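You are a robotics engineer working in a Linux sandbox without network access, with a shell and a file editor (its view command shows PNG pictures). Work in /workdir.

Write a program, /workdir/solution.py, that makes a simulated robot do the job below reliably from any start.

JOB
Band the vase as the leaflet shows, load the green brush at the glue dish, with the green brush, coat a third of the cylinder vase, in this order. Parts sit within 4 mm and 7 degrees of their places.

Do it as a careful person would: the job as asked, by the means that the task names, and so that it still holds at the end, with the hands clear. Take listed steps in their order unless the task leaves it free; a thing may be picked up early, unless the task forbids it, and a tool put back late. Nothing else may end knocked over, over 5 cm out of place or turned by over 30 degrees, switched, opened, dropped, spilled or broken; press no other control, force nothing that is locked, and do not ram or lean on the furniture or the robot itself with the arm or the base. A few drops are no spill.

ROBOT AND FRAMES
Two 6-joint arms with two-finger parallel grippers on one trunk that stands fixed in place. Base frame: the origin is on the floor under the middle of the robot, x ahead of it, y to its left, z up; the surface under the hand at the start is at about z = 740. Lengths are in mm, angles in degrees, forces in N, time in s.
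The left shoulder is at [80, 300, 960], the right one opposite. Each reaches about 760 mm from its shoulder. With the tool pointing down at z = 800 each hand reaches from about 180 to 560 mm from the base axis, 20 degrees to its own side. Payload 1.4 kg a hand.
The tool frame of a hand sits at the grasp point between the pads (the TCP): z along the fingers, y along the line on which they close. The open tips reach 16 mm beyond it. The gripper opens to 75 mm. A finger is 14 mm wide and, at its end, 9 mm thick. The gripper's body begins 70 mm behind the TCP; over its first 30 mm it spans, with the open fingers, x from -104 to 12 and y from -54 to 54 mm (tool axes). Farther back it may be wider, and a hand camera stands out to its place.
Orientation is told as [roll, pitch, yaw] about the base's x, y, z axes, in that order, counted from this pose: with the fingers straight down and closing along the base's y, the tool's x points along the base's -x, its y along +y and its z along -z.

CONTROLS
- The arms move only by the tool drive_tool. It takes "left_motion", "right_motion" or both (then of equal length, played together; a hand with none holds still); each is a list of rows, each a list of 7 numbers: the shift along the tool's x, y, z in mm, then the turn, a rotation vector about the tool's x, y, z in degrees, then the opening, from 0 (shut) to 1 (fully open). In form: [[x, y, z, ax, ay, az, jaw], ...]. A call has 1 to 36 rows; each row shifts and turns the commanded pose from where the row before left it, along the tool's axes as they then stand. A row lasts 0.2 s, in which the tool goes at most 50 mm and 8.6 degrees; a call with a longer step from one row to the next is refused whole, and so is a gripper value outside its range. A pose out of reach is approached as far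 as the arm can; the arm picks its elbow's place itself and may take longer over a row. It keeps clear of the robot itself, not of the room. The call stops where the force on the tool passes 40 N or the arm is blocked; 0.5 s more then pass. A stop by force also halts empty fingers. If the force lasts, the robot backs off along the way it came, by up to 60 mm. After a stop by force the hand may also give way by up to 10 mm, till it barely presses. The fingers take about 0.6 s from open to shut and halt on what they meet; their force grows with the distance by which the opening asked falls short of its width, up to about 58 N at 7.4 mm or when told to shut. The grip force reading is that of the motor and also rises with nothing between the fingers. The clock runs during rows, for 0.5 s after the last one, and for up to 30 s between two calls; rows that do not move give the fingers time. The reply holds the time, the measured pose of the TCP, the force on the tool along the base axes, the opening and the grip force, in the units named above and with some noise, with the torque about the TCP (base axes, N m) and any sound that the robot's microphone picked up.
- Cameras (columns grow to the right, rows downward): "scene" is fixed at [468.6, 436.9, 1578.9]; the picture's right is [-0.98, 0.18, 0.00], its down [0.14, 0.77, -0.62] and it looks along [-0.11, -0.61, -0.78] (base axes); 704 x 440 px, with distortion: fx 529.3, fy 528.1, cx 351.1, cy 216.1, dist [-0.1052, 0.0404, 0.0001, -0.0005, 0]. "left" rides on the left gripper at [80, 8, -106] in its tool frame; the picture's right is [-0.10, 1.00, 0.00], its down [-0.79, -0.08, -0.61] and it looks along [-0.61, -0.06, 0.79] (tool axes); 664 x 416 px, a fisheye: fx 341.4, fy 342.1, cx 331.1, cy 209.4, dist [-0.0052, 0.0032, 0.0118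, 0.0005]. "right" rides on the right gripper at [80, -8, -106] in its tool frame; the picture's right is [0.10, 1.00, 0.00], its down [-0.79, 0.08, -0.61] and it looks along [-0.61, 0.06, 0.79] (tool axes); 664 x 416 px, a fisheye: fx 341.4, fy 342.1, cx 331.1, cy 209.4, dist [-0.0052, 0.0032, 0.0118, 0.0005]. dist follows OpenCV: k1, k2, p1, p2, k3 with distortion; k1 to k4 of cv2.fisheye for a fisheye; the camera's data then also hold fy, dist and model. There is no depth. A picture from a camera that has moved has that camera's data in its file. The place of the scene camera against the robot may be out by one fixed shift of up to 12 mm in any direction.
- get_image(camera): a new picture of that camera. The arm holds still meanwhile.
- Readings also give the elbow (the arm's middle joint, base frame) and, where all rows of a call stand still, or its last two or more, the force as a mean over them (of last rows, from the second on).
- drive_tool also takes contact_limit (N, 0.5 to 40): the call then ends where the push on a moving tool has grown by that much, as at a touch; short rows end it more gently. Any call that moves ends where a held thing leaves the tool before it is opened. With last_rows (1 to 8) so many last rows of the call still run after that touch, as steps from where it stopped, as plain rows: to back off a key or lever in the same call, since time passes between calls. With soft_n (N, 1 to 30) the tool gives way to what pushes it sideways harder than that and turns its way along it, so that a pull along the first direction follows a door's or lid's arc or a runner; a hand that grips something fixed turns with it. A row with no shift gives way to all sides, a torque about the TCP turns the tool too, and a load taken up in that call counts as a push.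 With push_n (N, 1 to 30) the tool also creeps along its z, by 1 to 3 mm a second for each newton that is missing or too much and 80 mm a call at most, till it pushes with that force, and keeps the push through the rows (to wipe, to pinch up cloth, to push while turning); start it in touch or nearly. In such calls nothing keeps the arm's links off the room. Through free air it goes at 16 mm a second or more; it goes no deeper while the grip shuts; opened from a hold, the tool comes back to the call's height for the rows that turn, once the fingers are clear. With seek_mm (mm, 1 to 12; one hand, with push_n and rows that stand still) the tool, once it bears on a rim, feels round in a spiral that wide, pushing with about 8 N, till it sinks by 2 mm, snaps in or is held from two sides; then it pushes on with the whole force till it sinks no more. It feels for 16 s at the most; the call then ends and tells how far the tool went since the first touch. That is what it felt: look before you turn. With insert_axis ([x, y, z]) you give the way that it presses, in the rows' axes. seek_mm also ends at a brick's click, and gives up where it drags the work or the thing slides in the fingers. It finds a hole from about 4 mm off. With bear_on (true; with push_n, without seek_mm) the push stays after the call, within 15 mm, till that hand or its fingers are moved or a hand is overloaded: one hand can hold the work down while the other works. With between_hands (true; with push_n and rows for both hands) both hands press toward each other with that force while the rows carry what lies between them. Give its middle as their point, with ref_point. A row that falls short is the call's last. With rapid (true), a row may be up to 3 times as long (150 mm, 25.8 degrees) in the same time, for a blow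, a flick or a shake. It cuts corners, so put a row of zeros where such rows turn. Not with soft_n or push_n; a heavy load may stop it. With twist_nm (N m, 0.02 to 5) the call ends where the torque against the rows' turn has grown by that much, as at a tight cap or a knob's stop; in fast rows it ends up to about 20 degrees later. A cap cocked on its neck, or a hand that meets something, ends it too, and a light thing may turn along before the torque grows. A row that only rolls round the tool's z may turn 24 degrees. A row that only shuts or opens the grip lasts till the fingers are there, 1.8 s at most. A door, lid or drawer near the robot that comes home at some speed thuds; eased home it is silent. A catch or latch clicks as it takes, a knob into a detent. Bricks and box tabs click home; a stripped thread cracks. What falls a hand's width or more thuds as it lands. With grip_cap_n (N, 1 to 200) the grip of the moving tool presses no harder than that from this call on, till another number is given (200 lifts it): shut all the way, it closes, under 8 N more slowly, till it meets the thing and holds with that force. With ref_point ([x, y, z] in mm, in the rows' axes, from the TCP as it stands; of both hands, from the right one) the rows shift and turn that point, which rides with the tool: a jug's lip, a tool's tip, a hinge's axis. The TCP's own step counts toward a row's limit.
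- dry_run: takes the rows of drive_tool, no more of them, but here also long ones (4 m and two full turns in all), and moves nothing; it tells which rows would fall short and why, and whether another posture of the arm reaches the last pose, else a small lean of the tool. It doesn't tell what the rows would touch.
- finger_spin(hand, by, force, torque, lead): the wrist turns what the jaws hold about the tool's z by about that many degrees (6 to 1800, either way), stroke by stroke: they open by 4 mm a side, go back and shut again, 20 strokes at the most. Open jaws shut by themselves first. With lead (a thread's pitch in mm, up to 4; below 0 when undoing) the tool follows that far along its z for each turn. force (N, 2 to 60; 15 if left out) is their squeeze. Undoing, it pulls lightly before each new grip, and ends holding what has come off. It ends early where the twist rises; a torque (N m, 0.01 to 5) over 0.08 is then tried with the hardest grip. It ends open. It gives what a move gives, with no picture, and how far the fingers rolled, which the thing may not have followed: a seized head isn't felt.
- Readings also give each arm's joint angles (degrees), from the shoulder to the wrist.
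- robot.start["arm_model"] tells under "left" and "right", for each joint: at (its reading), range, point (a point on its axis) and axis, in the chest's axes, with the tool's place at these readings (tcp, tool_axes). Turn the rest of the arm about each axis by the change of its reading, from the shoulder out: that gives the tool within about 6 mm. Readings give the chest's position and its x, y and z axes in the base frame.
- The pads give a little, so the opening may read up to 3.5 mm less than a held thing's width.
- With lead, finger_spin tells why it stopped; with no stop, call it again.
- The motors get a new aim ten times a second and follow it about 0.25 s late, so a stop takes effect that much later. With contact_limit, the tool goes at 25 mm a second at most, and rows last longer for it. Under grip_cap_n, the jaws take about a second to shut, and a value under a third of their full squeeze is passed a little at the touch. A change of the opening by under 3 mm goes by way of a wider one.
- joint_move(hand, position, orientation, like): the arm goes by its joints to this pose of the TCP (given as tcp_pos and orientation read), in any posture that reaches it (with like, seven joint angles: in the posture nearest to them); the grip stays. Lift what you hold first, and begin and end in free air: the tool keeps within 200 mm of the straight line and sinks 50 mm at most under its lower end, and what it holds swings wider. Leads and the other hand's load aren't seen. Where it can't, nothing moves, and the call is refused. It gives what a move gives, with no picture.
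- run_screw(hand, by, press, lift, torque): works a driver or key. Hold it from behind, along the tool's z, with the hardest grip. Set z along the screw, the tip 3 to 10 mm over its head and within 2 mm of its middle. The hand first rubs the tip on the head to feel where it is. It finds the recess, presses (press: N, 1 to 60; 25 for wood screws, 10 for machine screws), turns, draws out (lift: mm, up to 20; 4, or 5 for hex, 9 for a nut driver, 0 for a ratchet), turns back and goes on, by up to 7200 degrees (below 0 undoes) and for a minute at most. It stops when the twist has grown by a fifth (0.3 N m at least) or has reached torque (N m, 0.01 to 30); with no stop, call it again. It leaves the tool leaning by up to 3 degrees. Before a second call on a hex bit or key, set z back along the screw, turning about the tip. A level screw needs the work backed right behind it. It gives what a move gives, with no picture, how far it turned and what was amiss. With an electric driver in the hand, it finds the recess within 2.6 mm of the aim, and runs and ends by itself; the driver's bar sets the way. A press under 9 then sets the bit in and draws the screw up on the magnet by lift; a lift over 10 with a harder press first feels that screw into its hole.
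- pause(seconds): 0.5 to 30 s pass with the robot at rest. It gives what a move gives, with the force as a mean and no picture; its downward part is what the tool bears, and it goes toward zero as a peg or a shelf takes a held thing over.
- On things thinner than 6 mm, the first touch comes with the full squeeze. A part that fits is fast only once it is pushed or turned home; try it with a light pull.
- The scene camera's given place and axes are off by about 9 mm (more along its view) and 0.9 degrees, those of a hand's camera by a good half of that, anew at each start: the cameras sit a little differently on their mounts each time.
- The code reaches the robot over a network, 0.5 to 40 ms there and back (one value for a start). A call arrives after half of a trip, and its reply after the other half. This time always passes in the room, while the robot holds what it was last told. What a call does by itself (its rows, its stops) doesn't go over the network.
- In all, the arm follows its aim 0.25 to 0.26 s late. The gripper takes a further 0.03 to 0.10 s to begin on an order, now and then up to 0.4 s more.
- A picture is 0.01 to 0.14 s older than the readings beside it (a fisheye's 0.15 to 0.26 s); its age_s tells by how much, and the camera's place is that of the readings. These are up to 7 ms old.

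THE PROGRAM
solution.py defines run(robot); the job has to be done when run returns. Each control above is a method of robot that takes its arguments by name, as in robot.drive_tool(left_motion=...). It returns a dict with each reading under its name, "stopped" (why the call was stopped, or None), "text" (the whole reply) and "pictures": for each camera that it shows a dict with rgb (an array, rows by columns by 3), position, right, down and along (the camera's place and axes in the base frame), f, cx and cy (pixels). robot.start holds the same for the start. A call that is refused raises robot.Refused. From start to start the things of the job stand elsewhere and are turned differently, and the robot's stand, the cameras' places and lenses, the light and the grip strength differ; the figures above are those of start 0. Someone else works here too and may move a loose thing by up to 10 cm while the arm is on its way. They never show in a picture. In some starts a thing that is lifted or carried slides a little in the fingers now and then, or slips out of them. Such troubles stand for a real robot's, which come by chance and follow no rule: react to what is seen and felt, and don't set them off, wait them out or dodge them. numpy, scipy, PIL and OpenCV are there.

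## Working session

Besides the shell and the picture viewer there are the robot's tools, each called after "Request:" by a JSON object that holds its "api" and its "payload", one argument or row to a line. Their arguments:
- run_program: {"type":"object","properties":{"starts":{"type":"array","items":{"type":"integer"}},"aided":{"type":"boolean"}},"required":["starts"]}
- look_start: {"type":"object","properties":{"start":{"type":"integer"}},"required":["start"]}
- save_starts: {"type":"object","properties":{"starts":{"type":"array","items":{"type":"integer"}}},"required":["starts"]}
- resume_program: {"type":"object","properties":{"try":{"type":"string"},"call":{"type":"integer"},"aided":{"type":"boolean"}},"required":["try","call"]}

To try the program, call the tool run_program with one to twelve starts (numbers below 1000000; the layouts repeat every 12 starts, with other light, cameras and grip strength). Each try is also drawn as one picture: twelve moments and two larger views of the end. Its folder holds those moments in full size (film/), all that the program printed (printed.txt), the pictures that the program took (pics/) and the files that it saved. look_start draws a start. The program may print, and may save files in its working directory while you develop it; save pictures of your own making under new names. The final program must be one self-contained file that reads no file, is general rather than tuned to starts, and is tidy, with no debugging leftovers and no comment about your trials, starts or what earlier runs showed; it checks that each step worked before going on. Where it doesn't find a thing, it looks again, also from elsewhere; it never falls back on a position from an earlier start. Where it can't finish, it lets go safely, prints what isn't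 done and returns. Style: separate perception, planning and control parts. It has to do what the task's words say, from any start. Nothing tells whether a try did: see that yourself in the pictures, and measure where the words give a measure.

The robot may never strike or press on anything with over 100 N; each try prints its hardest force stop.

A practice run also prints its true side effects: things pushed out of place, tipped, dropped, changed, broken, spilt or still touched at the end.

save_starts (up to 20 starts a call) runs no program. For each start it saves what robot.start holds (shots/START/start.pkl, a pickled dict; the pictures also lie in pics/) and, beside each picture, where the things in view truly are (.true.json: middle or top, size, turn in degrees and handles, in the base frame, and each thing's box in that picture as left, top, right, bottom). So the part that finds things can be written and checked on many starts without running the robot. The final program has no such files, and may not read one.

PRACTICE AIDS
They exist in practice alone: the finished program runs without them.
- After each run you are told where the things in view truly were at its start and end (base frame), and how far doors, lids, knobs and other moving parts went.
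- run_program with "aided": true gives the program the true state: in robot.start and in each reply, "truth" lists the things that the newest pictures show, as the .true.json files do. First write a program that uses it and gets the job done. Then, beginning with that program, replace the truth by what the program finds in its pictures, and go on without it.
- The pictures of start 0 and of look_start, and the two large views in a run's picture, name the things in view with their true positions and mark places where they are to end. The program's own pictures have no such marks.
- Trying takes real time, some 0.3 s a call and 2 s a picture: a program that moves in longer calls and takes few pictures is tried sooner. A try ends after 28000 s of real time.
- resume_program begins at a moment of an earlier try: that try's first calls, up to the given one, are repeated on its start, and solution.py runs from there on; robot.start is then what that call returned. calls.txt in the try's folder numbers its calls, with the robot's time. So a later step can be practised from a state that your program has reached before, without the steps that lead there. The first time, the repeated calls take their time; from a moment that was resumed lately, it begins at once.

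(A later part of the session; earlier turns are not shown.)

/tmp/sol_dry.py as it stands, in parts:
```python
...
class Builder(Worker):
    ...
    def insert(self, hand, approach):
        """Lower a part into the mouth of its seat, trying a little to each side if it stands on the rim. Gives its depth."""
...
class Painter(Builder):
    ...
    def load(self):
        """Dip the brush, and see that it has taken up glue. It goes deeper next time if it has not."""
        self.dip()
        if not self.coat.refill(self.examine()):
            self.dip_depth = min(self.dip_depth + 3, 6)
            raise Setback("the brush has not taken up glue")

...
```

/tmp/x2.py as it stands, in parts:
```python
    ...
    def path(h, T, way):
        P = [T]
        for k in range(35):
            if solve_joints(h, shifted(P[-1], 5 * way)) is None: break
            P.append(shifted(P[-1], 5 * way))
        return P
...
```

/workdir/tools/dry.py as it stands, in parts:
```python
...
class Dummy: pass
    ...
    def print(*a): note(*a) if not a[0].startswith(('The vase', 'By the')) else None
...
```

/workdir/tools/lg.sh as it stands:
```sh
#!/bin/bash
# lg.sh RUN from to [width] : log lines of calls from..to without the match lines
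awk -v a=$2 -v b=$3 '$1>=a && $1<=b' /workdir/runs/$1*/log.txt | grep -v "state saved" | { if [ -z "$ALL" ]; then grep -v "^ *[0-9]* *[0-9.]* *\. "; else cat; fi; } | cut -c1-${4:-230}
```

```bash
cd /workdir; cat tools/show.py; python - <<'E'
import pickle
for r in ('036_start77','036_start72'):
    import sys
    sys.path.insert(0,'.')
    try:
        S=pickle.load(open(f'runs/{r}/shots.pkl','rb'))[0]
    except Exception as e: print(e); continue
    for s in S[22:30]:
        print(s['n'],s['cam'],[(t['name'],t['centre'],t.get('tilt')) for t in s['truth'] or [] if 'band' in t['name'] or 'mat' in t['name'] or 'board' in t['name']])
    print(S[-1]['board'])
E
```

```text
# show.py RUN out.png scale size  n[:what] ...   : views with the believed outlines (red) and the true ones (green), cropped around a thing
exec(open('/workdir/tools/dev.py').read())
KN = dict(pedestal=PEDESTAL, vase=VASE, wide=WIDE_BAND, lipped=LIPPED_BAND, brush=BRUSH, dish=DISH)
def views_of(run, wanted):
    folder = glob.glob(f'/workdir/runs/{run}*')[0]; shots = pickle.load(open(folder + '/shots.pkl', 'rb'))[0]; ns = {shots[k]['n'] for k in wanted}
    vs, C = load_run(folder, lambda s: s['n'] in ns); by = {v.shot['n']: v for v in vs}
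    out = [by[shots[k]['n']] for k in wanted]
    for v in out:
        v.places = {k: v.shot['places'][k.name] for k in KINDS if k.name in v.shot['places']}
        for h, (n, H) in v.shot['held'].items(): v.places[next(k for k in KINDS if k.name == n)] = v.shot['tools'][h] @ H
    return out
if __name__ == '__main__':
    run, out, s, size = sys.argv[1], sys.argv[2], int(sys.argv[3]), int(sys.argv[4]); tiles = []
    specs = [a.split(':') for a in sys.argv[5:]]
    for v, sp in zip(views_of(run, [int(a[0]) for a in specs]), specs):
        im = canvas(v, s)
        if len(sp) < 4 or sp[3] != 'raw':
            for k, P in v.places.items():
                if k is not LEAFLET: draw(im, v, shape_among([k], v.places), P, s, (0, 0, 255), 0.8)
        if len(sp) > 1: im = around(im, v, carry(v.places[KN[sp[1]]], (float(sp[2]) if len(sp) > 2 else 0) * (X if sp[1] == 'brush' else Z)), s, size)
        im = im.copy(); cv2.putText(im, f'V{sp[0]} {v.cam}', (4, 16), 0, 0.55, (0, 255, 255), 1); tiles.append(im)
    cols = max(1, min(len(tiles), 1500 // tiles[0].shape[1])); H, W = max(t.shape[0] for t in tiles), max(t.shape[1] for t in tiles)
    tiles = [cv2.copyMakeBorder(t, 0, H - t.shape[0], 0, W - t.shape[1], 0) for t in tiles]; tiles += [tiles[0] * 0] * (-len(tiles) % cols)
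    cv2.imwrite(out, np.vstack([np.hstack(tiles[k:k + cols]) for k in range(0, len(tiles), cols)]))
59 right [('wide rhinestone band', [200.0, -149.0, 758.0], 0), ('lipped rhinestone band', [341.0, -277.0, 756.0], 16), ('vase project board', [375.0, -85.0, 756.0], 0)]
61 left [('wide rhinestone band', [200.0, -149.0, 758.0], 0), ('lipped rhinestone band', [341.0, -277.0, 756.0], 16), ('vase project board', [375.0, -85.0, 756.0], 0)]
66 right [('wide rhinestone band', [200.0, -149.0, 758.0], 0), ('lipped rhinestone band', [341.0, -277.0, 756.0], 16), ('vase project board', [375.0, -85.0, 756.0], 0)]
68 right [('wide rhinestone band', [200.0, -149.0, 758.0], 0), ('lipped rhinestone band', [341.0, -277.0, 756.0], 16), ('vase project board', [375.0, -85.0, 756.0], 0)]
78 right [('wide rhinestone band', [200.0, -149.0, 758.0], 0), ('lipped rhinestone band', [341.0, -277.0, 756.0], 16), ('vase project board', [375.0, -85.0, 756.0], 0)]
80 right [('wide rhinestone band', [200.0, -149.0, 758.0], 0), ('lipped rhinestone band', [341.0, -277.0, 756.0], 16), ('vase project board', [375.0, -85.0, 756.0], 0)]
90 right [('wide rhinestone band', [200.0, -149.0, 758.0], 0), ('lipped rhinestone band', [341.0, -278.0, 756.0], 16), ('vase project board', [375.0, -85.0, 756.0], 0)]
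92 right [('wide rhinestone band', [200.0, -149.0, 758.0], 0), ('lipped rhinestone band', [341.0, -278.0, 756.0], 16), ('vase project board', [375.0, -85.0, 756.0], 0)]
[[-7.03881725e-01  7.10317194e-01  0.00000000e+00  3.77761899e+02]
 [-7.10317194e-01 -7.03881725e-01  0.00000000e+00 -8.51621920e+01]
 [ 0.00000000e+00  0.00000000e+00  1.00000000e+00  7.48000000e+02]
 [ 0.00000000e+00  0.00000000e+00  0.00000000e+00  1.00000000e+00]]
50 right [('wide rhinestone band', [208.0, -277.0, 757.0], 15), ('lipped rhinestone band', [310.0, -334.0, 756.0], 0), ('vase project board', [385.0, -158.0, 756.0], 0)]
55 right [('wide rhinestone band', [208.0, -277.0, 757.0], 15), ('lipped rhinestone band', [310.0, -334.0, 756.0], 0), ('vase project board', [385.0, -158.0, 756.0], 0)]
57 left [('wide rhinestone band', [208.0, -277.0, 757.0], 15), ('lipped rhinestone band', [310.0, -334.0, 756.0], 0), ('vase project board', [385.0, -158.0, 756.0], 0)]
[[-6.42927165e-01  7.65927321e-01  0.00000000e+00  3.88259650e+02]
 [-7.65927321e-01 -6.42927165e-01  0.00000000e+00 -1.61996494e+02]
 [ 0.00000000e+00  0.00000000e+00  1.00000000e+00  7.48000000e+02]
 [ 0.00000000e+00  0.00000000e+00  0.00000000e+00  1.00000000e+00]]
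```

```bash
cd /workdir; OMP_NUM_THREADS=1 python tools/show.py 036_start77 /tmp/a.png 2 170 24:wide 25:wide 26:wide 27:wide 28:wide 29:wide; ls runs/036_start77 runs/036_start77/film | head -50
```

```text
runs/036_start77:
calls.txt
film
film.png
log.txt
moves.jsonl
pics
printed.txt
shots.pkl
solution.py
state_104.pkl
state_112.pkl
state_123.pkl
state_135.pkl
state_14.pkl
state_147.pkl
state_159.pkl
state_3.pkl
state_30.pkl
state_61.pkl
state_74.pkl
state_86.pkl
state_98.pkl

runs/036_start77/film:
00_0s.png
01_12s.png
02_24s.png
03_66s.png
04_88s.png
05_106s.png
06_137s.png
07_221s.png
08_287s.png
09_346s.png
10_428s.png
11_543s.png
```

View /tmp/a.png

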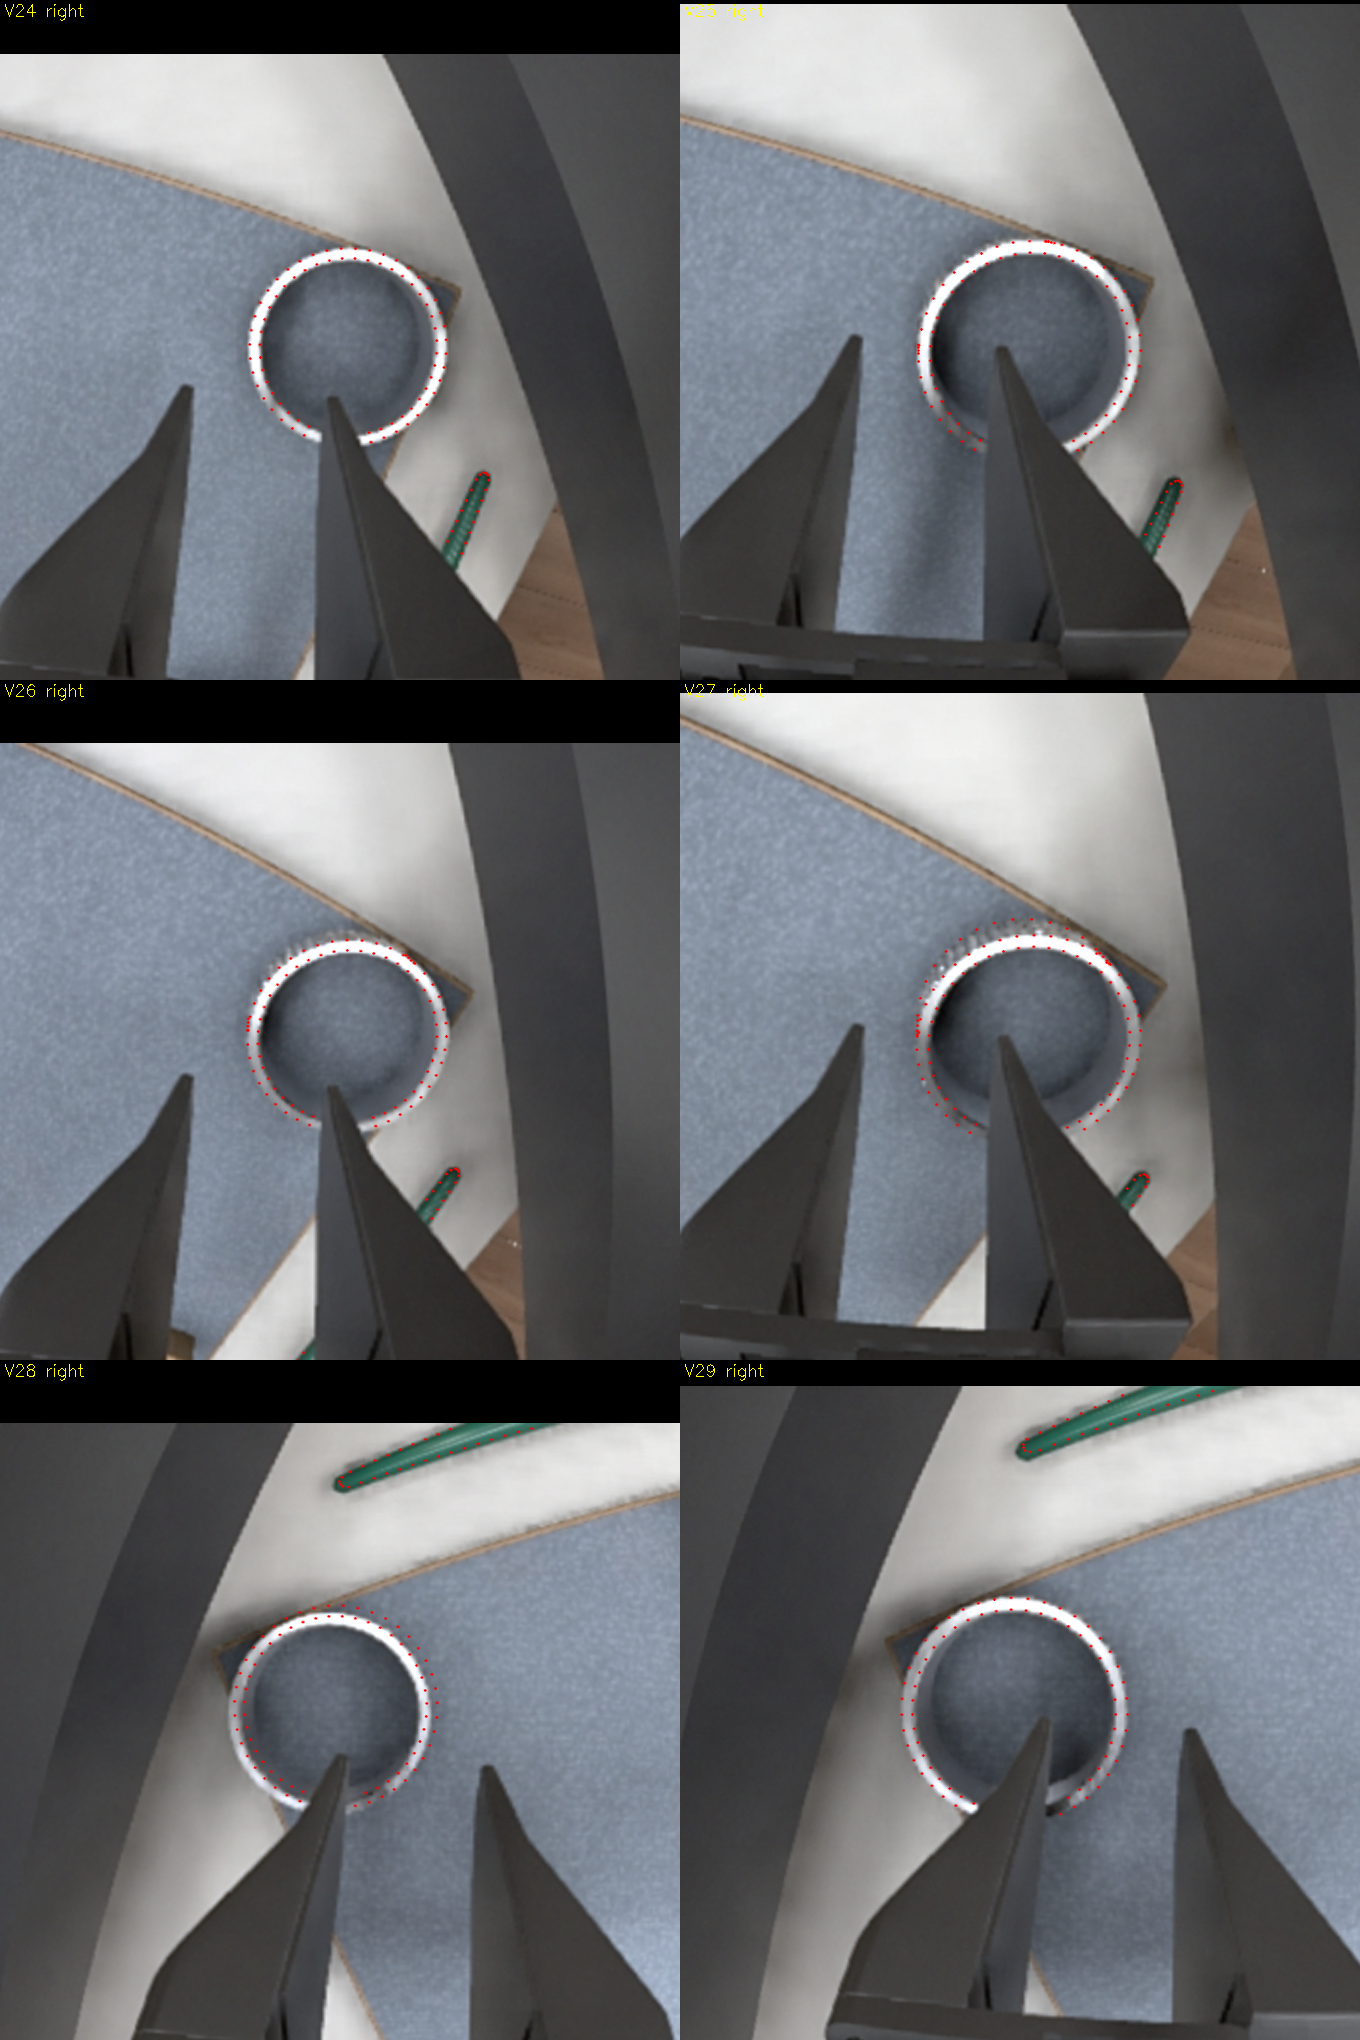

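```bash
cd /workdir; for r in 033_start60 033_start64 033_start65 036_start76; do echo == $r; awk '/> move wide/{c++} c>=1' runs/$r/log.txt | grep -v "state saved" | grep -v "^ *[0-9]* *[0-9.]* *\. " | cut -c1-230 | head -24; done; head -5 runs/036_start77/calls.txt | cut -c1-300
```

```text
== 033_start60
  41   99.7  > move wide band
  41   99.7   plan_grasp = Grasp(right tilt25 [ 4.03  0.   17.22] off60 open75) cpu5.0
  41   99.7   plan_grasp = Grasp(right tilt20 [-10.84  27.    18.79] off60 open30) cpu5.2
  41   99.7   > take wide band Grasp(right tilt20 [-10.84  27.    18.79] off60 open30)
  41   99.7    > close_on wide band Grasp(right tilt20 [-10.84  27.    18.79] off60 open30)
  42  113.7     grip Arm 30.00 = None 30.50
  43  116.9     go right <232.5,-292.9,828.5 t6.1 y-121> = None err [-1.16 -0.64  1.08  0.04  0.25 -0.08] q [ 18.  -1. 145.  40.  94. -44.]
  44  116.9     look right V17
  44  116.9     confirm (V17) wide band None = True <213.6,-277.5,748.0 t15.9 y-1>
  45  119.0     slide right <230.6,-295.4,802.1 t5.7 y-121> 60 = None err [-0.15 -0.63  0.55  0.02 -0.   -0.08] q [ 17.   3. 149.  30.  94. -44.]
  46  119.0     look right V18
  46  119.0     confirm (V18) wide band None = True <213.9,-277.6,748.3 t16.4 y-1>
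  47  121.5     slide right <230.9,-298.6,770.0 t6.4 y-121> 40.00 = None err [-2.37 -0.96  0.14 -0.13  0.25  0.28] q [ 17.  10. 153.  18.  95. -44.]
  48  122.8     slide right <230.9,-298.6,770.0 t6.4 y-121> 20.00 = None err [ 2.45  0.79  0.22  0.1  -0.53  0.12] q [ 17.  10. 153.  17.  95. -44.]
  49  124.0     grip Arm 0 = None 7.70
  49  124.0 PRINT Setback in 'seat the wide band': the fingers have not closed on the wide band.
  49  124.0 > recover
  51  125.9  > back_out left
  52  128.0  grip Arm 30.00 = None 30.30
  52  128.0  > back_out right
  53  131.0 > locate
  54  134.2  go right <275.0,-320.0,985.0 t0.0 y180> = None err [ 2.53 -1.38 -0.9  -0.17 -0.11  0.22] q [ -5.  -2. 107.  76.  89.  -6.]
  56  138.5  look left V19
  57  142.9  go left <275.0,320.0,985.0 t0.0 y180> = None err [-0.12  0.82  0.98  0.25  0.43 -0.13] q [  5.  -2. 107.  77.  91.   7.]
== 033_start64
 167  299.2  > move wide band
 167  299.2   plan_grasp = Grasp(right tilt5 [-2.34  0.   18.93] off60 open75) cpu5.6
 167  299.2   plan_grasp = Grasp(right tilt20 [-10.84  27.    18.79] off60 open30) cpu8.4
 167  299.2   > take wide band Grasp(right tilt20 [-10.84  27.    18.79] off60 open30)
 167  299.2    > close_on wide band Grasp(right tilt20 [-10.84  27.    18.79] off60 open30)
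 168  317.9     grip Arm 30.00 = None 30.60
 169  321.9     go right <242.8,-271.8,826.1 t20.1 y-140> = None err [-0.9   2.73 -0.41  0.73  0.29  0.4 ] q [ 22.  19. 129.  50.  96. -18.]
 170  321.9     look right V69
 170  321.9     confirm (V69) wide band None = True <213.2,-261.9,748.8 t0.1 y0>
 171  323.8     slide right <236.3,-277.8,801.2 t20.0 y-140> 60 = None err [-0.8   0.34  1.03  0.13  0.06 -0.31] q [ 21.  22. 132.  44.  97. -18.]
 172  323.8     look right V70
 172  323.8     confirm (V70) wide band None = True <213.0,-261.6,748.9 t0.2 y0>
 174  327.1     slide right <227.4,-284.7,770.2 t19.8 y-140> 40.00 = None err [ 2.18  3.08 13.1   0.12  0.3  -0.09] q [ 21.  25. 134.  39.  97. -19.]
 175  329.1     slide right <227.4,-284.7,770.2 t19.8 y-140> 20.00 = None err [ 2.19  2.79 12.91  0.13  0.44 -0.02] q [ 20.  25. 134.  39.  97. -19.]
 176  330.2     grip Arm 0 = None 1.20
 177  332.1    slide right <224.8,-281.9,819.6 t21.0 y-140> = None err [ 5.78  2.1  -0.76  0.44 -1.01  0.01] q [ 20.  18. 132.  48.  96. -19.]
 178  332.1    look right V71 glas:[424.0, -246.0, 780.0]t0 cyli:[425.0, -246.0, 870.0]t0 wide:[210.0, -253.0, 791.0]t5
 178  332.1    in_hand (V71) wide band <230.6,-279.8,818.8 t19.9 y-140> <-16.5,27.0,31.9 t21.1 y-138> (2.50 1.00 2.50 1.50 4.00 1.50) = <-14.5,27.4,34.3 t25.1 y-138>
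 178  332.1   > set_down right (<285.1,-256.9,748.0 t0.0 y0>)
 179  342.1    go right <268.1,-278.6,807.0 t25.1 y139> = None err [-0.44  0.65 -2.85 -0.13  0.11 -0.14] q [ -9.  29. 124.  48.  77.  30.] cpu2.4
 180  342.1    look right V72 glas:[424.0, -246.0, 780.0]t0 cyli:[425.0, -246.0, 870.0]t0 wide:[280.0, -248.0, 776.0]t2
 180  342.1    in_hand (V72) wide band <267.6,-278.0,804.2 t25.1 y139> <-14.5,27.4,34.3 t25.1 y-138> (2.50 1.00 2.50 1.50 4.00 1.50) = <-15.9,27.5,35.8 t26.3 y-138>
 181  344.4    slide right <267.8,-279.2,783.6 t26.3 y140> 25 = None err [ 3.37 -0.48  2.29  0.1  -0.68 -0.22] q [-10.  33. 124.  45.  76.  28.]
 181  344.4    > release right
== 033_start65
 228  368.8  > move wide band
 228  368.8   plan_grasp = Grasp(left tilt35 [ 6.9   0.   15.56] off60 open75) cpu6.3
 228  368.8   plan_grasp = Grasp(right tilt20 [-10.84  27.    18.79] off60 open30) cpu11.6
 228  368.8   > take wide band Grasp(right tilt20 [-10.84  27.    18.79] off60 open30)
 228  368.8    > close_on wide band Grasp(right tilt20 [-10.84  27.    18.79] off60 open30)
 229  395.0     grip Arm 30.00 = None 30.20
 230  398.3     go right <231.5,-148.4,826.5 t19.8 y-120> = None err [-3.98 -1.8  -3.45  0.04  0.6   0.34] q [ 47.  30. 112.  58.  95. -15.]
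 231  398.3     look right V93
 231  398.3     confirm (V93) wide band None = True <200.1,-148.7,748.1 t0.1 y-0>
 232  400.1     slide right <227.2,-155.6,800.5 t20.1 y-120> 60 = None err [-3.5  -2.71 -0.56 -0.41  0.54  0.26] q [ 47.  33. 115.  53.  95. -15.]
 233  400.1     look right V94
 233  400.1     confirm (V94) wide band None = True <200.2,-148.9,748.1 t0.2 y-0>
 234  402.3     slide right <221.7,-165.5,769.5 t20.1 y-120> 40.00 = None err [-1.42 -0.45  0.17 -0.02  0.22  0.11] q [ 46.  36. 119.  46.  95. -15.]
 235  403.4     grip Arm 0 = None 10.40
 235  403.4 PRINT Setback in 'seat the wide band': the fingers have not closed on the wide band.
 235  403.4 > recover
 237  405.3  > back_out left
 238  407.0  grip Arm 30.00 = None 30.40
 238  407.0  > back_out right
 240  413.4 go right <275.0,-320.0,985.0 t0.0 y180> = None err [ 2.65 -2.85  1.72 -0.67 -0.01 -0.07] q [ -4.  -1. 106.  77.  91.  -6.]
 240  413.4 PRINT Not done: find the things; seat the wide band; seat the lipped band; take the brush; load the brush; coat a third of the vase; check the banded vase.
 240  413.4 PRINT By the glue that has left the bristles, about 0% of the vase is coated.
 240  413.4 END {leaflet:<520.9,-187.1,740.0 t0.0 y-137> brush:<241.8,-7.9,748.2 t1.4 y48> glue dish:<694.8,94.5,740.0 t0.2 y161> lipped band:<340.4,-276.7,748.8 t16.8 y1> pedestal:<454.0,-80.3,747.6 t0.4 y-0> vase:<453.9,-80.7,79
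== 036_start76
  46  109.2  > move wide band
  46  109.2   plan_grasp = Grasp(right tilt5 [-2.34  0.   18.93] off60 open75) cpu6.2
  46  109.2   plan_grasp = Grasp(right tilt20 [-10.84  27.    18.79] off60 open30) cpu9.6
  46  109.2   > take wide band Grasp(right tilt20 [-10.84  27.    18.79] off60 open30)
  46  109.2    > close_on wide band Grasp(right tilt20 [-10.84  27.    18.79] off60 open30)
  47  130.5     grip Arm 30.00 = None 30.50
  48  134.6     go right <241.0,-260.2,826.9 t19.7 y-120> = None err [-0.29 -0.94  0.34 -0.23 -0.03 -0.21] q [ 30.  17. 131.  48. 100. -28.]
  49  134.6     look right V19
  49  134.6     confirm (V19) wide band None = True <209.6,-260.5,748.5 t0.0 y-0>
  50  136.6     slide right <236.7,-267.4,800.9 t20.0 y-120> 60 = None err [-2.84  0.27 -1.21  0.08  0.41 -0.02] q [ 30.  21. 135.  41. 100. -29.]
  51  136.6     look right V20
  51  136.6     confirm (V20) wide band None = True <209.6,-260.2,748.7 t0.1 y-0>
  53  139.8     slide right <231.0,-277.0,770.1 t19.9 y-120> 40 True = None err [ 0.23  3.26 12.89  0.1   1.05  0.46] q [ 29.  24. 137.  37. 100. -30.]
  54  141.7     slide right <231.0,-277.0,770.1 t19.9 y-120> 20 False = None err [-6.09 -2.78  1.32 -0.55  1.48 -0.04] q [ 28.  26. 138.  33. 101. -30.]
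  55  143.1     grip Arm 0 = None 8.70
  56  145.0    slide right <228.3,-278.0,807.0 t20.7 y-120> = None err [ 3.64  1.69  0.88  0.21 -0.53  0.02] q [ 28.  18. 136.  42. 101. -30.]
  57  145.0    look right V21 glas:[416.0, -248.0, 780.0]t0 cyli:[416.0, -247.0, 870.0]t0 wide:[213.0, -255.0, 793.0]t1
  57  145.0    in_hand (V21) wide band <232.0,-276.4,807.9 t20.2 y-120> <-13.9,27.0,19.7 t20.7 y-118> (2.50 1.00 2.50 1.50 4.00 1.50) = <-14.7,23.6,19.7 t19.5 y-118>
  57  145.0    slip_between = [3.11 1.64]
  57  145.0   > set_down right (<282.3,-255.8,748.0 t0.0 y0>)
  58  147.8    go right <302.5,-270.4,793.2 t19.5 y-109> = None err [ 3.04  1.53 -0.28  0.62 -0.57 -0.44] q [ 25.  28. 123.  41. 103. -44.]
  59  147.8    look right V22 glas:[416.0, -248.0, 780.0]t0 cyli:[416.0, -247.0, 870.0]t0 wide:[283.0, -249.0, 779.0]t3
  59  147.8    in_hand (V22) wide band <305.5,-268.9,792.9 t18.8 y-109> <-14.7,23.6,19.7 t19.5 y-118> (2.50 1.00 2.50 1.50 4.00 1.50) = <-13.6,23.7,19.7 t15.0 y-118>
  60  150.4    slide right <302.5,-271.3,766.9 t15.0 y-109> 25 = None err [-2.2  -1.63  3.38 -0.82  0.59  0.44] q [ 24.  30. 127.  34. 101. -47.]
1 3.4 s drive_tool
2 5.6 s drive_tool
3 5.7 s get_image
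4 9.6 s drive_tool
5 9.6 s get_image
```

```bash
cd /workdir; for r in 76 79 80; do echo == $r; grep -v "state saved" runs/036_start$r/log.txt | grep -v "^ *[0-9]* *[0-9.]* *\. " | grep -B14 -A3 "holds the right hand back" | cut -c1-250; done
```

```text
== 76
 134  295.2   confirm (V52) brush None = True <291.7,-70.9,747.1 t45.0 y-121>
 134  295.2   cross_grasps = (Grasp(right tilt48 [18.66  0.    3.25] off60 open19) Grasp(right tilt45 [18.28  0.    6.63] off60 open19) Grasp(right tilt53 [18.44  0.   -0.02] off60 open19) Grasp(right tilt48 [18.33 -6.    2.22] off60 open25) Grasp(ri
 134  295.2   plan_handover = (<553.6,-12.6,818.2 t85.7 y-92> Grasp(left tilt90 [-13.77   0.    61.06] off70 open40)) cpu6.5
 134  295.2   > take brush Grasp(right tilt48 [18.66  0.    3.25] off60 open19)
 134  295.2    > close_on brush Grasp(right tilt48 [18.66  0.    3.25] off60 open19)
 135  303.9     grip Arm 19.00 = None 19.20
 136  306.1     go right <290.8,-72.4,813.1 t18.0 y-121> = None err [-1.35 -1.64 -0.36 -0.02  0.19  0.06] q [ 46.  16. 127.  18.  85. -13.]
 137  306.1     look right V53
 137  306.1     confirm (V53) brush None = True <291.1,-66.9,744.2 t46.0 y-121>
 138  308.1     slide right <293.9,-61.0,784.5 t18.2 y-121> 60 = None err [-1.28 -1.98 -0.24 -0.58  0.05 -0.17] q [ 48.  22. 127.  12.  87. -10.]
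 139  308.1     look right V54
 139  308.1     confirm (V54) brush None = True <289.3,-69.8,747.3 t46.6 y-121>
 141  311.3     slide right <297.7,-55.0,755.5 t16.0 y-120> 40 True = None err [-2.66 -4.27 11.29 -1.11  0.09 -0.33] q [ 49.  28. 123.  12.  89. -11.]
 142  313.2     slide right <297.7,-55.0,755.5 t16.0 y-120> 20 False = None err [-2.25 -4.85 11.12 -1.13  0.12 -0.36] q [ 48.  28. 123.  12.  88. -11.]
 142  313.2 PRINT Setback in 'take the brush': something holds the right hand back.
 142  313.2 > recover
 144  315.1  > back_out left
 144  315.1  > back_out right
== 79
 425  965.3   plan_handover = (<612.7,71.7,822.0 t41.7 y-44> Grasp(right tilt5 [-21.52   0.    10.42] off60 open34)) cpu10.3
 426  980.5   go left <569.0,112.5,831.8 t69.1 y-164> = None err [ 1.68 -0.26 -1.98  0.34  0.16  0.22] q [ -6.  49. 101. -29. 133. -25.]
 427  980.5   look left V131 glas:[438.0, -151.0, 780.0]t0 cyli:[438.0, -152.0, 870.0]t0 gree:[611.0, 77.0, 818.0]t44
 427  980.5   in_hand (V131) brush <570.7,112.3,829.8 t68.8 y-164> <-16.3,-0.1,58.4 t87.9 y-179> (1.50 1.00 0.00 1.50 3.00 2.00) = <-16.3,-0.2,58.4 t88.4 y-179>
 427  980.5   > close_on brush Grasp(right tilt5 [-21.52   0.    10.42] off60 open34) arr(6, 6)
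 428  981.5    grip Arm 34.00 = None 34.30
 429  987.2    go right <606.7,12.1,862.5 t47.2 y-40> = None err [ 2.21  0.25  0.92  0.15 -0.   -0.15] q [ 28.  51.  73.  13.  64. -93.]
 430  987.2    look right V132
 430  987.2    confirm (V132) brush arr(6, 6) = True <616.7,75.6,817.1 t44.0 y-43>
 431  989.1    slide right <618.8,33.6,841.3 t47.4 y-39> 60 = None err [ 1.4   0.6   2.89  0.37 -0.61 -0.07] q [ 29.  58.  65.  14.  64. -92.]
 432  989.1    look right V133
 432  989.1    confirm (V133) brush arr(6, 6) = True <616.6,71.4,820.2 t43.3 y-44>
 433  991.3    slide right <629.0,51.2,822.5 t46.6 y-40> 40 True = None err [ 2.29 -0.51  1.61  0.32 -0.27 -0.13] q [ 30.  64.  56.  16.  66. -91.]
 434  992.7    slide right <629.0,51.2,822.5 t46.6 y-40> 20 False = None err [-2.1  -2.86 -6.18 -0.31  0.75 -0.23] q [ 30.  64.  57.  16.  67. -91.]
 434  992.7 PRINT Setback in 'put the brush back': something holds the right hand back.
 434  992.7 > recover
 436  994.5  > back_out left
 437  998.1  > back_out right
== 80
 191  358.9   plan_handover = None cpu5.7
 191  358.9   plan_handover = (<381.5,-153.0,908.9 t40.7 y-36> Grasp(left tilt90 [-13.77   0.    61.06] off70 open40)) cpu5.4
 192  380.4   go left <275.0,320.0,985.0 t0.0 y180> = None err [-1.02  0.34  1.7   0.23  0.26  0.1 ] q [  5.  -3. 107.  79.  90.   5.]
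 192  380.4   > take brush Grasp(right tilt24 [21.11  0.   -1.94] off60 open25)
 192  380.4    > close_on brush Grasp(right tilt24 [21.11  0.   -1.94] off60 open25)
 193  381.5     grip Arm 25.00 = None 24.90
 195  386.6     go right <373.3,6.3,813.1 t18.0 y-115> = None err [ 1.82  3.04 -2.12 -0.49  0.2   0.07] q [ 44.  41.  88.  38.  84. -17.]
 196  386.6     look right V77
 196  386.6     confirm (V77) brush None = True <370.8,6.3,750.1 t6.9 y65>
 198  389.6     slide right <374.6,15.7,786.2 t18.5 y-115> 60 = None err [ 4.74  3.22 -0.23 -0.12  0.16  0.01] q [ 44.  45.  88.  34.  84. -17.]
 199  389.6     look right V78
 199  389.6     confirm (V78) brush None = True <370.9,5.6,751.0 t7.6 y65>
 201  392.6     slide right <379.4,24.5,755.8 t18.4 y-114> 40 True = None err [-1.03 -5.49 10.85 -2.22  0.67 -0.63] q [ 45.  48.  86.  34.  86. -17.]
 202  394.6     slide right <379.4,24.5,755.8 t18.4 y-114> 20 False = None err [-1.02 -5.82 10.98 -2.43  0.81 -0.82] q [ 45.  48.  86.  34.  86. -17.]
 202  394.6 PRINT Setback in 'take the brush': something holds the right hand back.
 202  394.6 > recover
 204  396.4  > back_out left
 204  396.4  > back_out right
--
 515 1138.1   cross_grasps = (Grasp(right tilt19 [11.4   0.    6.74] off60 open34) Grasp(right tilt8 [10.43  0.    8.53] off60 open34) Grasp(right tilt30 [11.82  0.    4.47] off60 open34) Grasp(right tilt19 [22.82  0.    3.03] off60 open34) Grasp(rig
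 515 1138.1   plan_handover = (<381.5,-153.0,908.9 t40.7 y-36> Grasp(left tilt90 [-13.77   0.    61.06] off70 open40)) cpu5.7
 516 1148.6   go left <275.0,320.0,985.0 t0.0 y180> = None err [-1.79 -0.35  0.79  0.53  0.74 -0.17] q [  5.  -3. 107.  78.  90.   5.]
 516 1148.6   > take brush Grasp(right tilt19 [11.4   0.    6.74] off60 open34)
 516 1148.6    > close_on brush Grasp(right tilt19 [11.4   0.    6.74] off60 open34)
 517 1149.5     grip Arm 34.00 = None 34.20
 518 1153.7     go right <337.3,8.4,812.0 t18.0 y-116> = None err [ 5.59  2.34  1.03  0.59 -0.06  0.34] q [ 47.  36.  97.  33.  84. -14.]
 519 1153.7     look right V174
 519 1153.7     confirm (V174) brush None = True <342.6,22.0,742.5 t7.6 y64>
 520 1155.6     slide right <341.8,21.7,783.8 t16.8 y-115> 60 = None err [ 3.16 -0.41 -2.94 -0.28 -0.08 -0.26] q [ 48.  42.  94.  31.  87. -13.]
 521 1155.6     look right V175
 521 1155.6     confirm (V175) brush None = True <342.2,20.1,744.2 t7.7 y64>
 523 1158.7     slide right <345.9,28.1,754.1 t17.8 y-116> 40 True = None err [-2.13 -3.76  6.01 -0.6   0.69 -0.25] q [ 49.  45.  95.  28.  86. -12.]
 524 1160.2     slide right <345.9,28.1,754.1 t17.8 y-116> 20 False = None err [-2.18 -3.55  6.12 -0.62  0.65 -0.25] q [ 49.  45.  95.  28.  86. -12.]
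 524 1160.2 PRINT Setback in 'take the brush': something holds the right hand back.
 524 1160.2 > recover
 526 1162.0  > back_out left
 526 1162.0  > back_out right
```

```bash
cd /workdir; OMP_NUM_THREADS=1 python tools/show.py 036_start76 /tmp/a.png 2 170 53:brush:20 54:brush:20 ; OMP_NUM_THREADS=1 python tools/show.py 036_start80 /tmp/b.png 2 170 77:brush:20 78:brush:20 174:brush:20 175:brush:20; python -c "
import cv2,numpy as np
a,b=cv2.imread('/tmp/a.png'),cv2.imread('/tmp/b.png');cv2.imwrite('/tmp/a.png',cv2.resize(np.vstack([a,b]),None,fx=.7,fy=.7,interpolation=cv2.INTER_AREA))"; tools/lg.sh 036_start76 142 200 220
```

```text
 142  313.2     slide right <297.7,-55.0,755.5 t16.0 y-120> 20 False = None err [-2.25 -4.85 11.12 -1.13  0.12 -0.36] q [ 48.  28. 123.  12.  88. -11.]
 142  313.2 PRINT Setback in 'take the brush': something holds the right hand back.
 142  313.2 > recover
 144  315.1  > back_out left
 144  315.1  > back_out right
 145  318.2 > take_brush
 145  318.2  > pick_up_brush
 146  321.6   go right <275.0,-320.0,985.0 t0.0 y180> = None err [-0.67  0.15 -0.64 -0.12 -0.09 -0.04] q [ -3.  -4. 109.  75.  90.  -3.]
 148  324.6   look right V55
 148  324.6   confirm (V55) brush None = True <292.4,-70.7,741.7 t46.0 y-121>
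 148  324.6   cross_grasps = (Grasp(right tilt47 [18.55 -6.   11.12] off60 open25) Grasp(right tilt56 [21.05 -0.    4.75] off60 open19) Grasp(right tilt46 [16.5 -6.  14.9] off60 open25) Grasp(right tilt47 [ 2.74 -8.5  12
 148  324.6   plan_handover = (<553.6,-12.6,818.2 t85.7 y-92> Grasp(left tilt90 [-13.77   0.    61.06] off70 open40)) cpu6.7
 148  324.6   > take brush Grasp(right tilt47 [18.55 -6.   11.12] off60 open25)
 148  324.6    > close_on brush Grasp(right tilt47 [18.55 -6.   11.12] off60 open25)
 149  333.3     grip Arm 25.00 = None 25.40
 150  335.5     go right <293.6,-57.1,814.2 t5.0 y-121> = None err [ 0.41  0.4   0.19  0.37 -0.17 -0.26] q [ 49.  28. 108.  37.  88. -10.]
 151  335.5     look right V56
 151  335.5     confirm (V56) brush None = True <290.2,-71.9,744.7 t46.2 y-121>
 152  337.3     slide right <291.4,-57.4,790.7 t6.9 y-121> 60 = None err [-2.57 -0.55 -2.   -0.48  0.28  0.21] q [ 50.  30. 113.  30.  89. -10.]
 153  337.3     look right V57
 153  337.3     confirm (V57) brush None = True <290.1,-72.5,747.7 t47.5 y-121>
 154  339.5     slide right <293.3,-54.6,760.8 t7.2 y-120> 40 True = None err [ 1.07  0.61  0.24 -0.01  0.24 -0.14] q [ 50.  34. 113.  24.  90.  -9.]
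 155  340.6     grip Arm 0 = None 7.50
 156  342.5    slide right <294.3,-54.0,796.0 t7.1 y-120> = None err [ 1.13  1.62  0.46  0.41 -0.24 -0.04] q [ 50.  29. 111.  30.  90.  -9.]
 157  342.5    look right V58 glas:[416.0, -248.0, 780.0]t0 cyli:[416.0, -248.0, 870.0]t0 gree:[284.0, -63.0, 779.0]t39
 157  342.5    in_hand (V58) brush <295.5,-52.3,796.5 t7.5 y-121> <19.6,0.0,11.2 t46.9 y0> (2.50 1.00 2.50 1.50 4.00 1.50) = <20.1,-0.3,16.4 t30.7 y0>
 157  342.5  > hand_over right (Grasp(left tilt90 [-13.77   0.    61.06] off70 open40) Grasp(left tilt90 [-13.77   0.    61.06] off70 open40))
 157  342.5   plan_handover = None cpu4.6
 157  342.5  hand_over = False
 157  342.5  > lay_brush (<329.8,-96.2,771.0 t0.0 y-135> <329.8,-96.2,771.0 t0.0 y45> <477.1,-63.1,753.4 t0.0 y120> <477.1,-63.1,753.4 t0.0 y-60> <278.0,-260.0,753.4 t0.0 y120> <278.0,-260.0,753.4 t0.0 y-60> <377.5,-161.
 157  342.5   plan_laying = <329.8,-96.2,771.0 t0.0 y-135>
 158  351.7   go right <344.4,-81.3,821.4 t2.9 y-135> = None err [ 0.    0.81 -1.26  0.09 -0.2   0.2 ] q [40. 39. 91. 52. 90. -5.]
 159  351.7   look right V59
 159  351.7   in_hand (V59) brush <344.4,-80.6,820.0 t2.7 y-135> <20.1,-0.3,16.4 t30.7 y0> (2.50 1.00 2.50 1.50 4.00 1.50) = <20.1,-0.7,13.8 t31.2 y0>
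 160  354.4   slide right <344.6,-80.6,781.7 t5.8 y-135> 30 = None err [ 1.58 -0.2   4.05  0.01 -0.55 -0.32] q [40. 45. 89. 50. 90. -4.]
 160  354.4   > release right
 161  355.6    grip Arm 25.00 = None 24.70
 161  355.6   > withdraw right 70
 163  358.1   look right V60
 163  358.1   confirm (V60) brush None = True <330.1,-95.5,775.1 t31.0 y-137>
 163  358.1 PRINT Setback in 'take the brush': the brush had to be laid down to be taken in another way.
 163  358.1 > recover
 165  360.3  > back_out left
 165  360.3  > back_out right
 165  360.3 > take_brush
 165  360.3  > pick_up_brush
 166  364.4   go right <275.0,-320.0,985.0 t0.0 y180> = None err [-0.16 -0.93 -0.16 -0.2  -0.31 -0.  ] q [ -3.  -4. 108.  74.  90.  -3.]
 168  367.2   look right V61
 168  367.2   confirm (V61) brush None = True <332.3,-95.2,772.1 t32.9 y-137>
 168  367.2   cross_grasps = (Grasp(right tilt37 [1.9  0.   3.37] off60 open34) Grasp(right tilt33 [1.99 0.   3.81] off60 open34) Grasp(right tilt37 [17.07  0.   -1.7 ] off60 open34) Grasp(right tilt37 [-9.49  0.    7.17
 168  367.2   plan_handover = (<548.3,-71.7,816.9 t51.5 y-59> Grasp(left tilt90 [-13.77   0.    61.06] off70 open40)) cpu6.0
 168  367.2   > take brush Grasp(right tilt37 [1.9  0.   3.37] off60 open34)
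 168  367.2    > close_on brush Grasp(right tilt37 [1.9  0.   3.37] off60 open34)
 169  375.4     grip Arm 34.00 = None 33.40
 170  377.6     go right <319.4,-107.4,833.0 t18.0 y-137> = None err [-0.54  0.23  0.3  -0.25  0.2   0.12] q [ 38.  13. 125.  23.  88.  -5.]
 171  377.6     look right V62
 171  377.6     confirm (V62) brush None = True <332.5,-93.5,771.1 t34.5 y-137>
 172  379.6     slide right <324.8,-99.3,806.3 t18.3 y-137> 60 = None err [-1.02 -1.3  -0.2  -0.05 -0.   -0.17] q [ 40.  18. 126.  16.  90.  -3.]
 173  379.6     look right V63
 173  379.6     confirm (V63) brush None = True <333.3,-92.3,769.7 t40.1 y-137>
 174  382.0     slide right <333.5,-91.5,773.4 t20.0 y-135> 40 True = None err [-2.13 -0.51 -0.97 -0.13  0.04  0.12] q [ 43.  25. 126.   8.  96.  -2.]
 175  383.3     slide right <333.5,-91.5,773.4 t20.0 y-135> 20 False = None err [ 1.15  1.62  0.75  0.31 -0.28  0.18] q [ 43.  25. 125.   8.  96.  -2.]
 176  384.5     grip Arm 0 = None 7.90
 177  386.4    slide right <333.9,-90.1,809.4 t20.2 y-135> = None err [ 2.08  1.85  1.02  0.34 -0.44 -0.06] q [ 43.  20. 123.  16.  96.  -2.]
 178  386.4    look right V64 glas:[416.0, -248.0, 780.0]t0 cyli:[416.0, -248.0, 870.0]t0 gree:[330.0, -87.0, 807.0]t42
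 178  386.4    in_hand (V64) brush <336.0,-88.3,810.5 t20.7 y-135> <3.4,0.0,4.0 t37.4 y0> (2.50 1.00 2.50 1.50 4.00 1.50) = <3.8,-0.6,2.2 t37.4 y-0>
 178  386.4  > hand_over right (Grasp(left tilt90 [-13.77   0.    61.06] off70 open40) Grasp(left tilt90 [-13.77   0.    61.06] off70 open40))
 178  386.4   plan_handover = (<548.3,-71.7,816.9 t51.5 y-59> Grasp(left tilt90 [-13.77   0.    61.06] off70 open40)) cpu5.8
 179  397.4   go right <545.8,-70.6,820.3 t35.5 y-52> = None err [ 0.92 -1.02 -2.79 -0.32  0.07 -0.45] q [ 21.  52.  69.  44.  57. -97.]
 180  397.4   look right V65 glas:[416.0, -248.0, 780.0]t0 cyli:[416.0, -248.0, 870.0]t0 gree:[547.0, -69.0, 812.0]t54
 180  397.4   in_hand (V65) brush <546.7,-71.6,817.5 t35.2 y-53> <3.8,-0.6,2.2 t37.4 y-0> (2.50 1.00 2.50 1.50 4.00 1.50) = <3.4,-0.1,2.9 t37.4 y-0>
 180  397.4   > close_on brush Grasp(left tilt90 [-13.77   0.    61.06] off70 open40) arr(6, 6)
 181  398.7    grip Arm 40.00 = None 40.30
 182  402.9    go left <488.3,40.1,847.1 t70.7 y-176> = None err [ 0.46  0.9  -0.09  0.4   0.18  0.53] q [-16.  40. 114. -33. 136. -21.]
 183  402.9    look left V66
 183  402.9    confirm (V66) brush arr(6, 6) = True <547.5,-72.7,812.9 t50.9 y-60>
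 184  404.9    slide left <499.8,13.0,835.1 t71.3 y-176> 60 = None err [-1.96 -0.02 -1.44 -0.15  0.43 -0.33] q [-18.  46. 108. -35. 135. -23.]
 185  404.9    look left V67
 185  404.9    confirm (V67) brush arr(6, 6) = True <547.4,-72.6,812.7 t51.4 y-59>
 186  407.4    slide left <514.4,-20.3,822.2 t71.5 y-176> 40 True = None err [-0.3  -0.76  0.9  -0.25 -0.27 -0.4 ] q [-22.  52. 100. -35. 132. -25.]
 187  408.7    grip Arm 0 = None 7.40
 188  409.9   grip Arm 34.00 = None 34.10
 188  409.9   > withdraw right 75.00
 190  417.6   go right <275.0,-320.0,985.0 t0.0 y180> = None err [-1.52  1.57  0.4   0.21  0.22  0.36] q [ -3.  -4. 108.  75.  90.  -3.]
 191  417.6   look left V68 glas:[416.0, -248.0, 780.0]t0 cyli:[416.0, -248.0, 870.0]t0 gree:[547.0, -69.0, 813.0]t54
 191  417.6   in_hand (V68) brush <514.4,-21.2,823.0 t71.8 y-176> <-13.3,0.0,60.8 t90.0 y-180> (1.50 1.00 0.00 1.50 3.00 2.00) = <-13.2,-0.0,60.7 t90.0 y-179>
 191  417.6  hand_over = True
 191  417.6 > examine
 191  417.6  plan_showing = (<583.2,-56.7,858.0 t12.0 y-30> [ 25.22   8.3  116.45   4.78  75.72 -11.53]) cpu4.2
 192  424.9  go left <440.4,25.6,890.9 t67.6 y153> = None err [-0.1  -0.09 -0.88 -0.15  0.24  0.04] q [-37.  18. 134. -38.  84.  -5.]
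 193  424.9  look left V69 glas:[416.0, -248.0, 780.0]t0 cyli:[416.0, -248.0, 870.0]t0 gree:[493.0, -1.0, 879.0]t92
 193  424.9  in_hand (V69) brush <440.3,25.5,890.1 t67.5 y153> <-13.2,-0.0,60.7 t90.0 y-179> (1.50 1.00 0.00 1.50 3.00 2.00) = <-12.7,-0.1,60.6 t89.9 y-179>
 195  429.1    (board not matched)
 195  429.1  look right V70
 195  429.1  in_hand (V70) brush <440.3,25.7,890.2 t67.6 y153> <-12.7,-0.1,60.6 t89.9 y-179> (3.00 0.30 5.00 0.30 4.00 1.00) = <-14.4,0.9,62.5 t89.3 y177> cpu1.3
 195  429.1  RAW [134.36  94.15  54.38] [192. 178. 162.]
 195  429.1  bristle_tint = -0.90
 196  434.3  go right <275.0,-320.0,985.0 t0.0 y180> = None err [ 1.13 -0.   -0.84 -0.1  -0.17 -0.14] q [ -3.  -4. 108.  74.  90.  -3.]
 197  434.3  look left V71 glas:[416.0, -248.0, 780.0]t0 cyli:[416.0, -248.0, 870.0]t0 gree:[493.0, -1.0, 879.0]t91
 197  434.3  in_hand (V71) brush <440.1,25.6,890.3 t67.6 y153> <-14.4,0.9,62.5 t89.3 y177> (1.50 1.00 0.00 1.50 3.00 2.00) = <-13.6,-0.3,62.4 t90.0 y-178>
 197  434.3 examine = -0.90
 197  434.3 > load
 197  434.3  > dip
 197  434.3   plan_dip = <-12.0,16.3,10.5 t32.0 y126>
 198  440.3   go left <594.2,154.5,882.7 t48.0 y107> = None err [ 2.1   2.87 -1.93  0.72 -0.13  0.45] q [ -5.  58.  48.  55. 133.  59.]
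 199  440.3   look left V72
 199  440.3   confirm (V72) glue dish None = True <624.8,34.9,740.2 t0.4 y159>
 199  440.3   in_hand (V72) brush <597.9,158.0,882.1 t47.6 y107> <-13.6,-0.3,62.4 t90.0 y-178> (1.50 1.00 0.00 1.50 3.00 2.00) = <-13.9,1.0,62.5 t90.0 y-178>
 200  443.1   slide left (<590.3,155.5,872.1 t48.3 y107> <590.3,155.5,838.1 t48.3 y107>) 40 = None err [ 1.49 -0.53  1.76  0.22 -0.27 -0.05] q [ -6.  57.  59.  44. 134.  58.]
```

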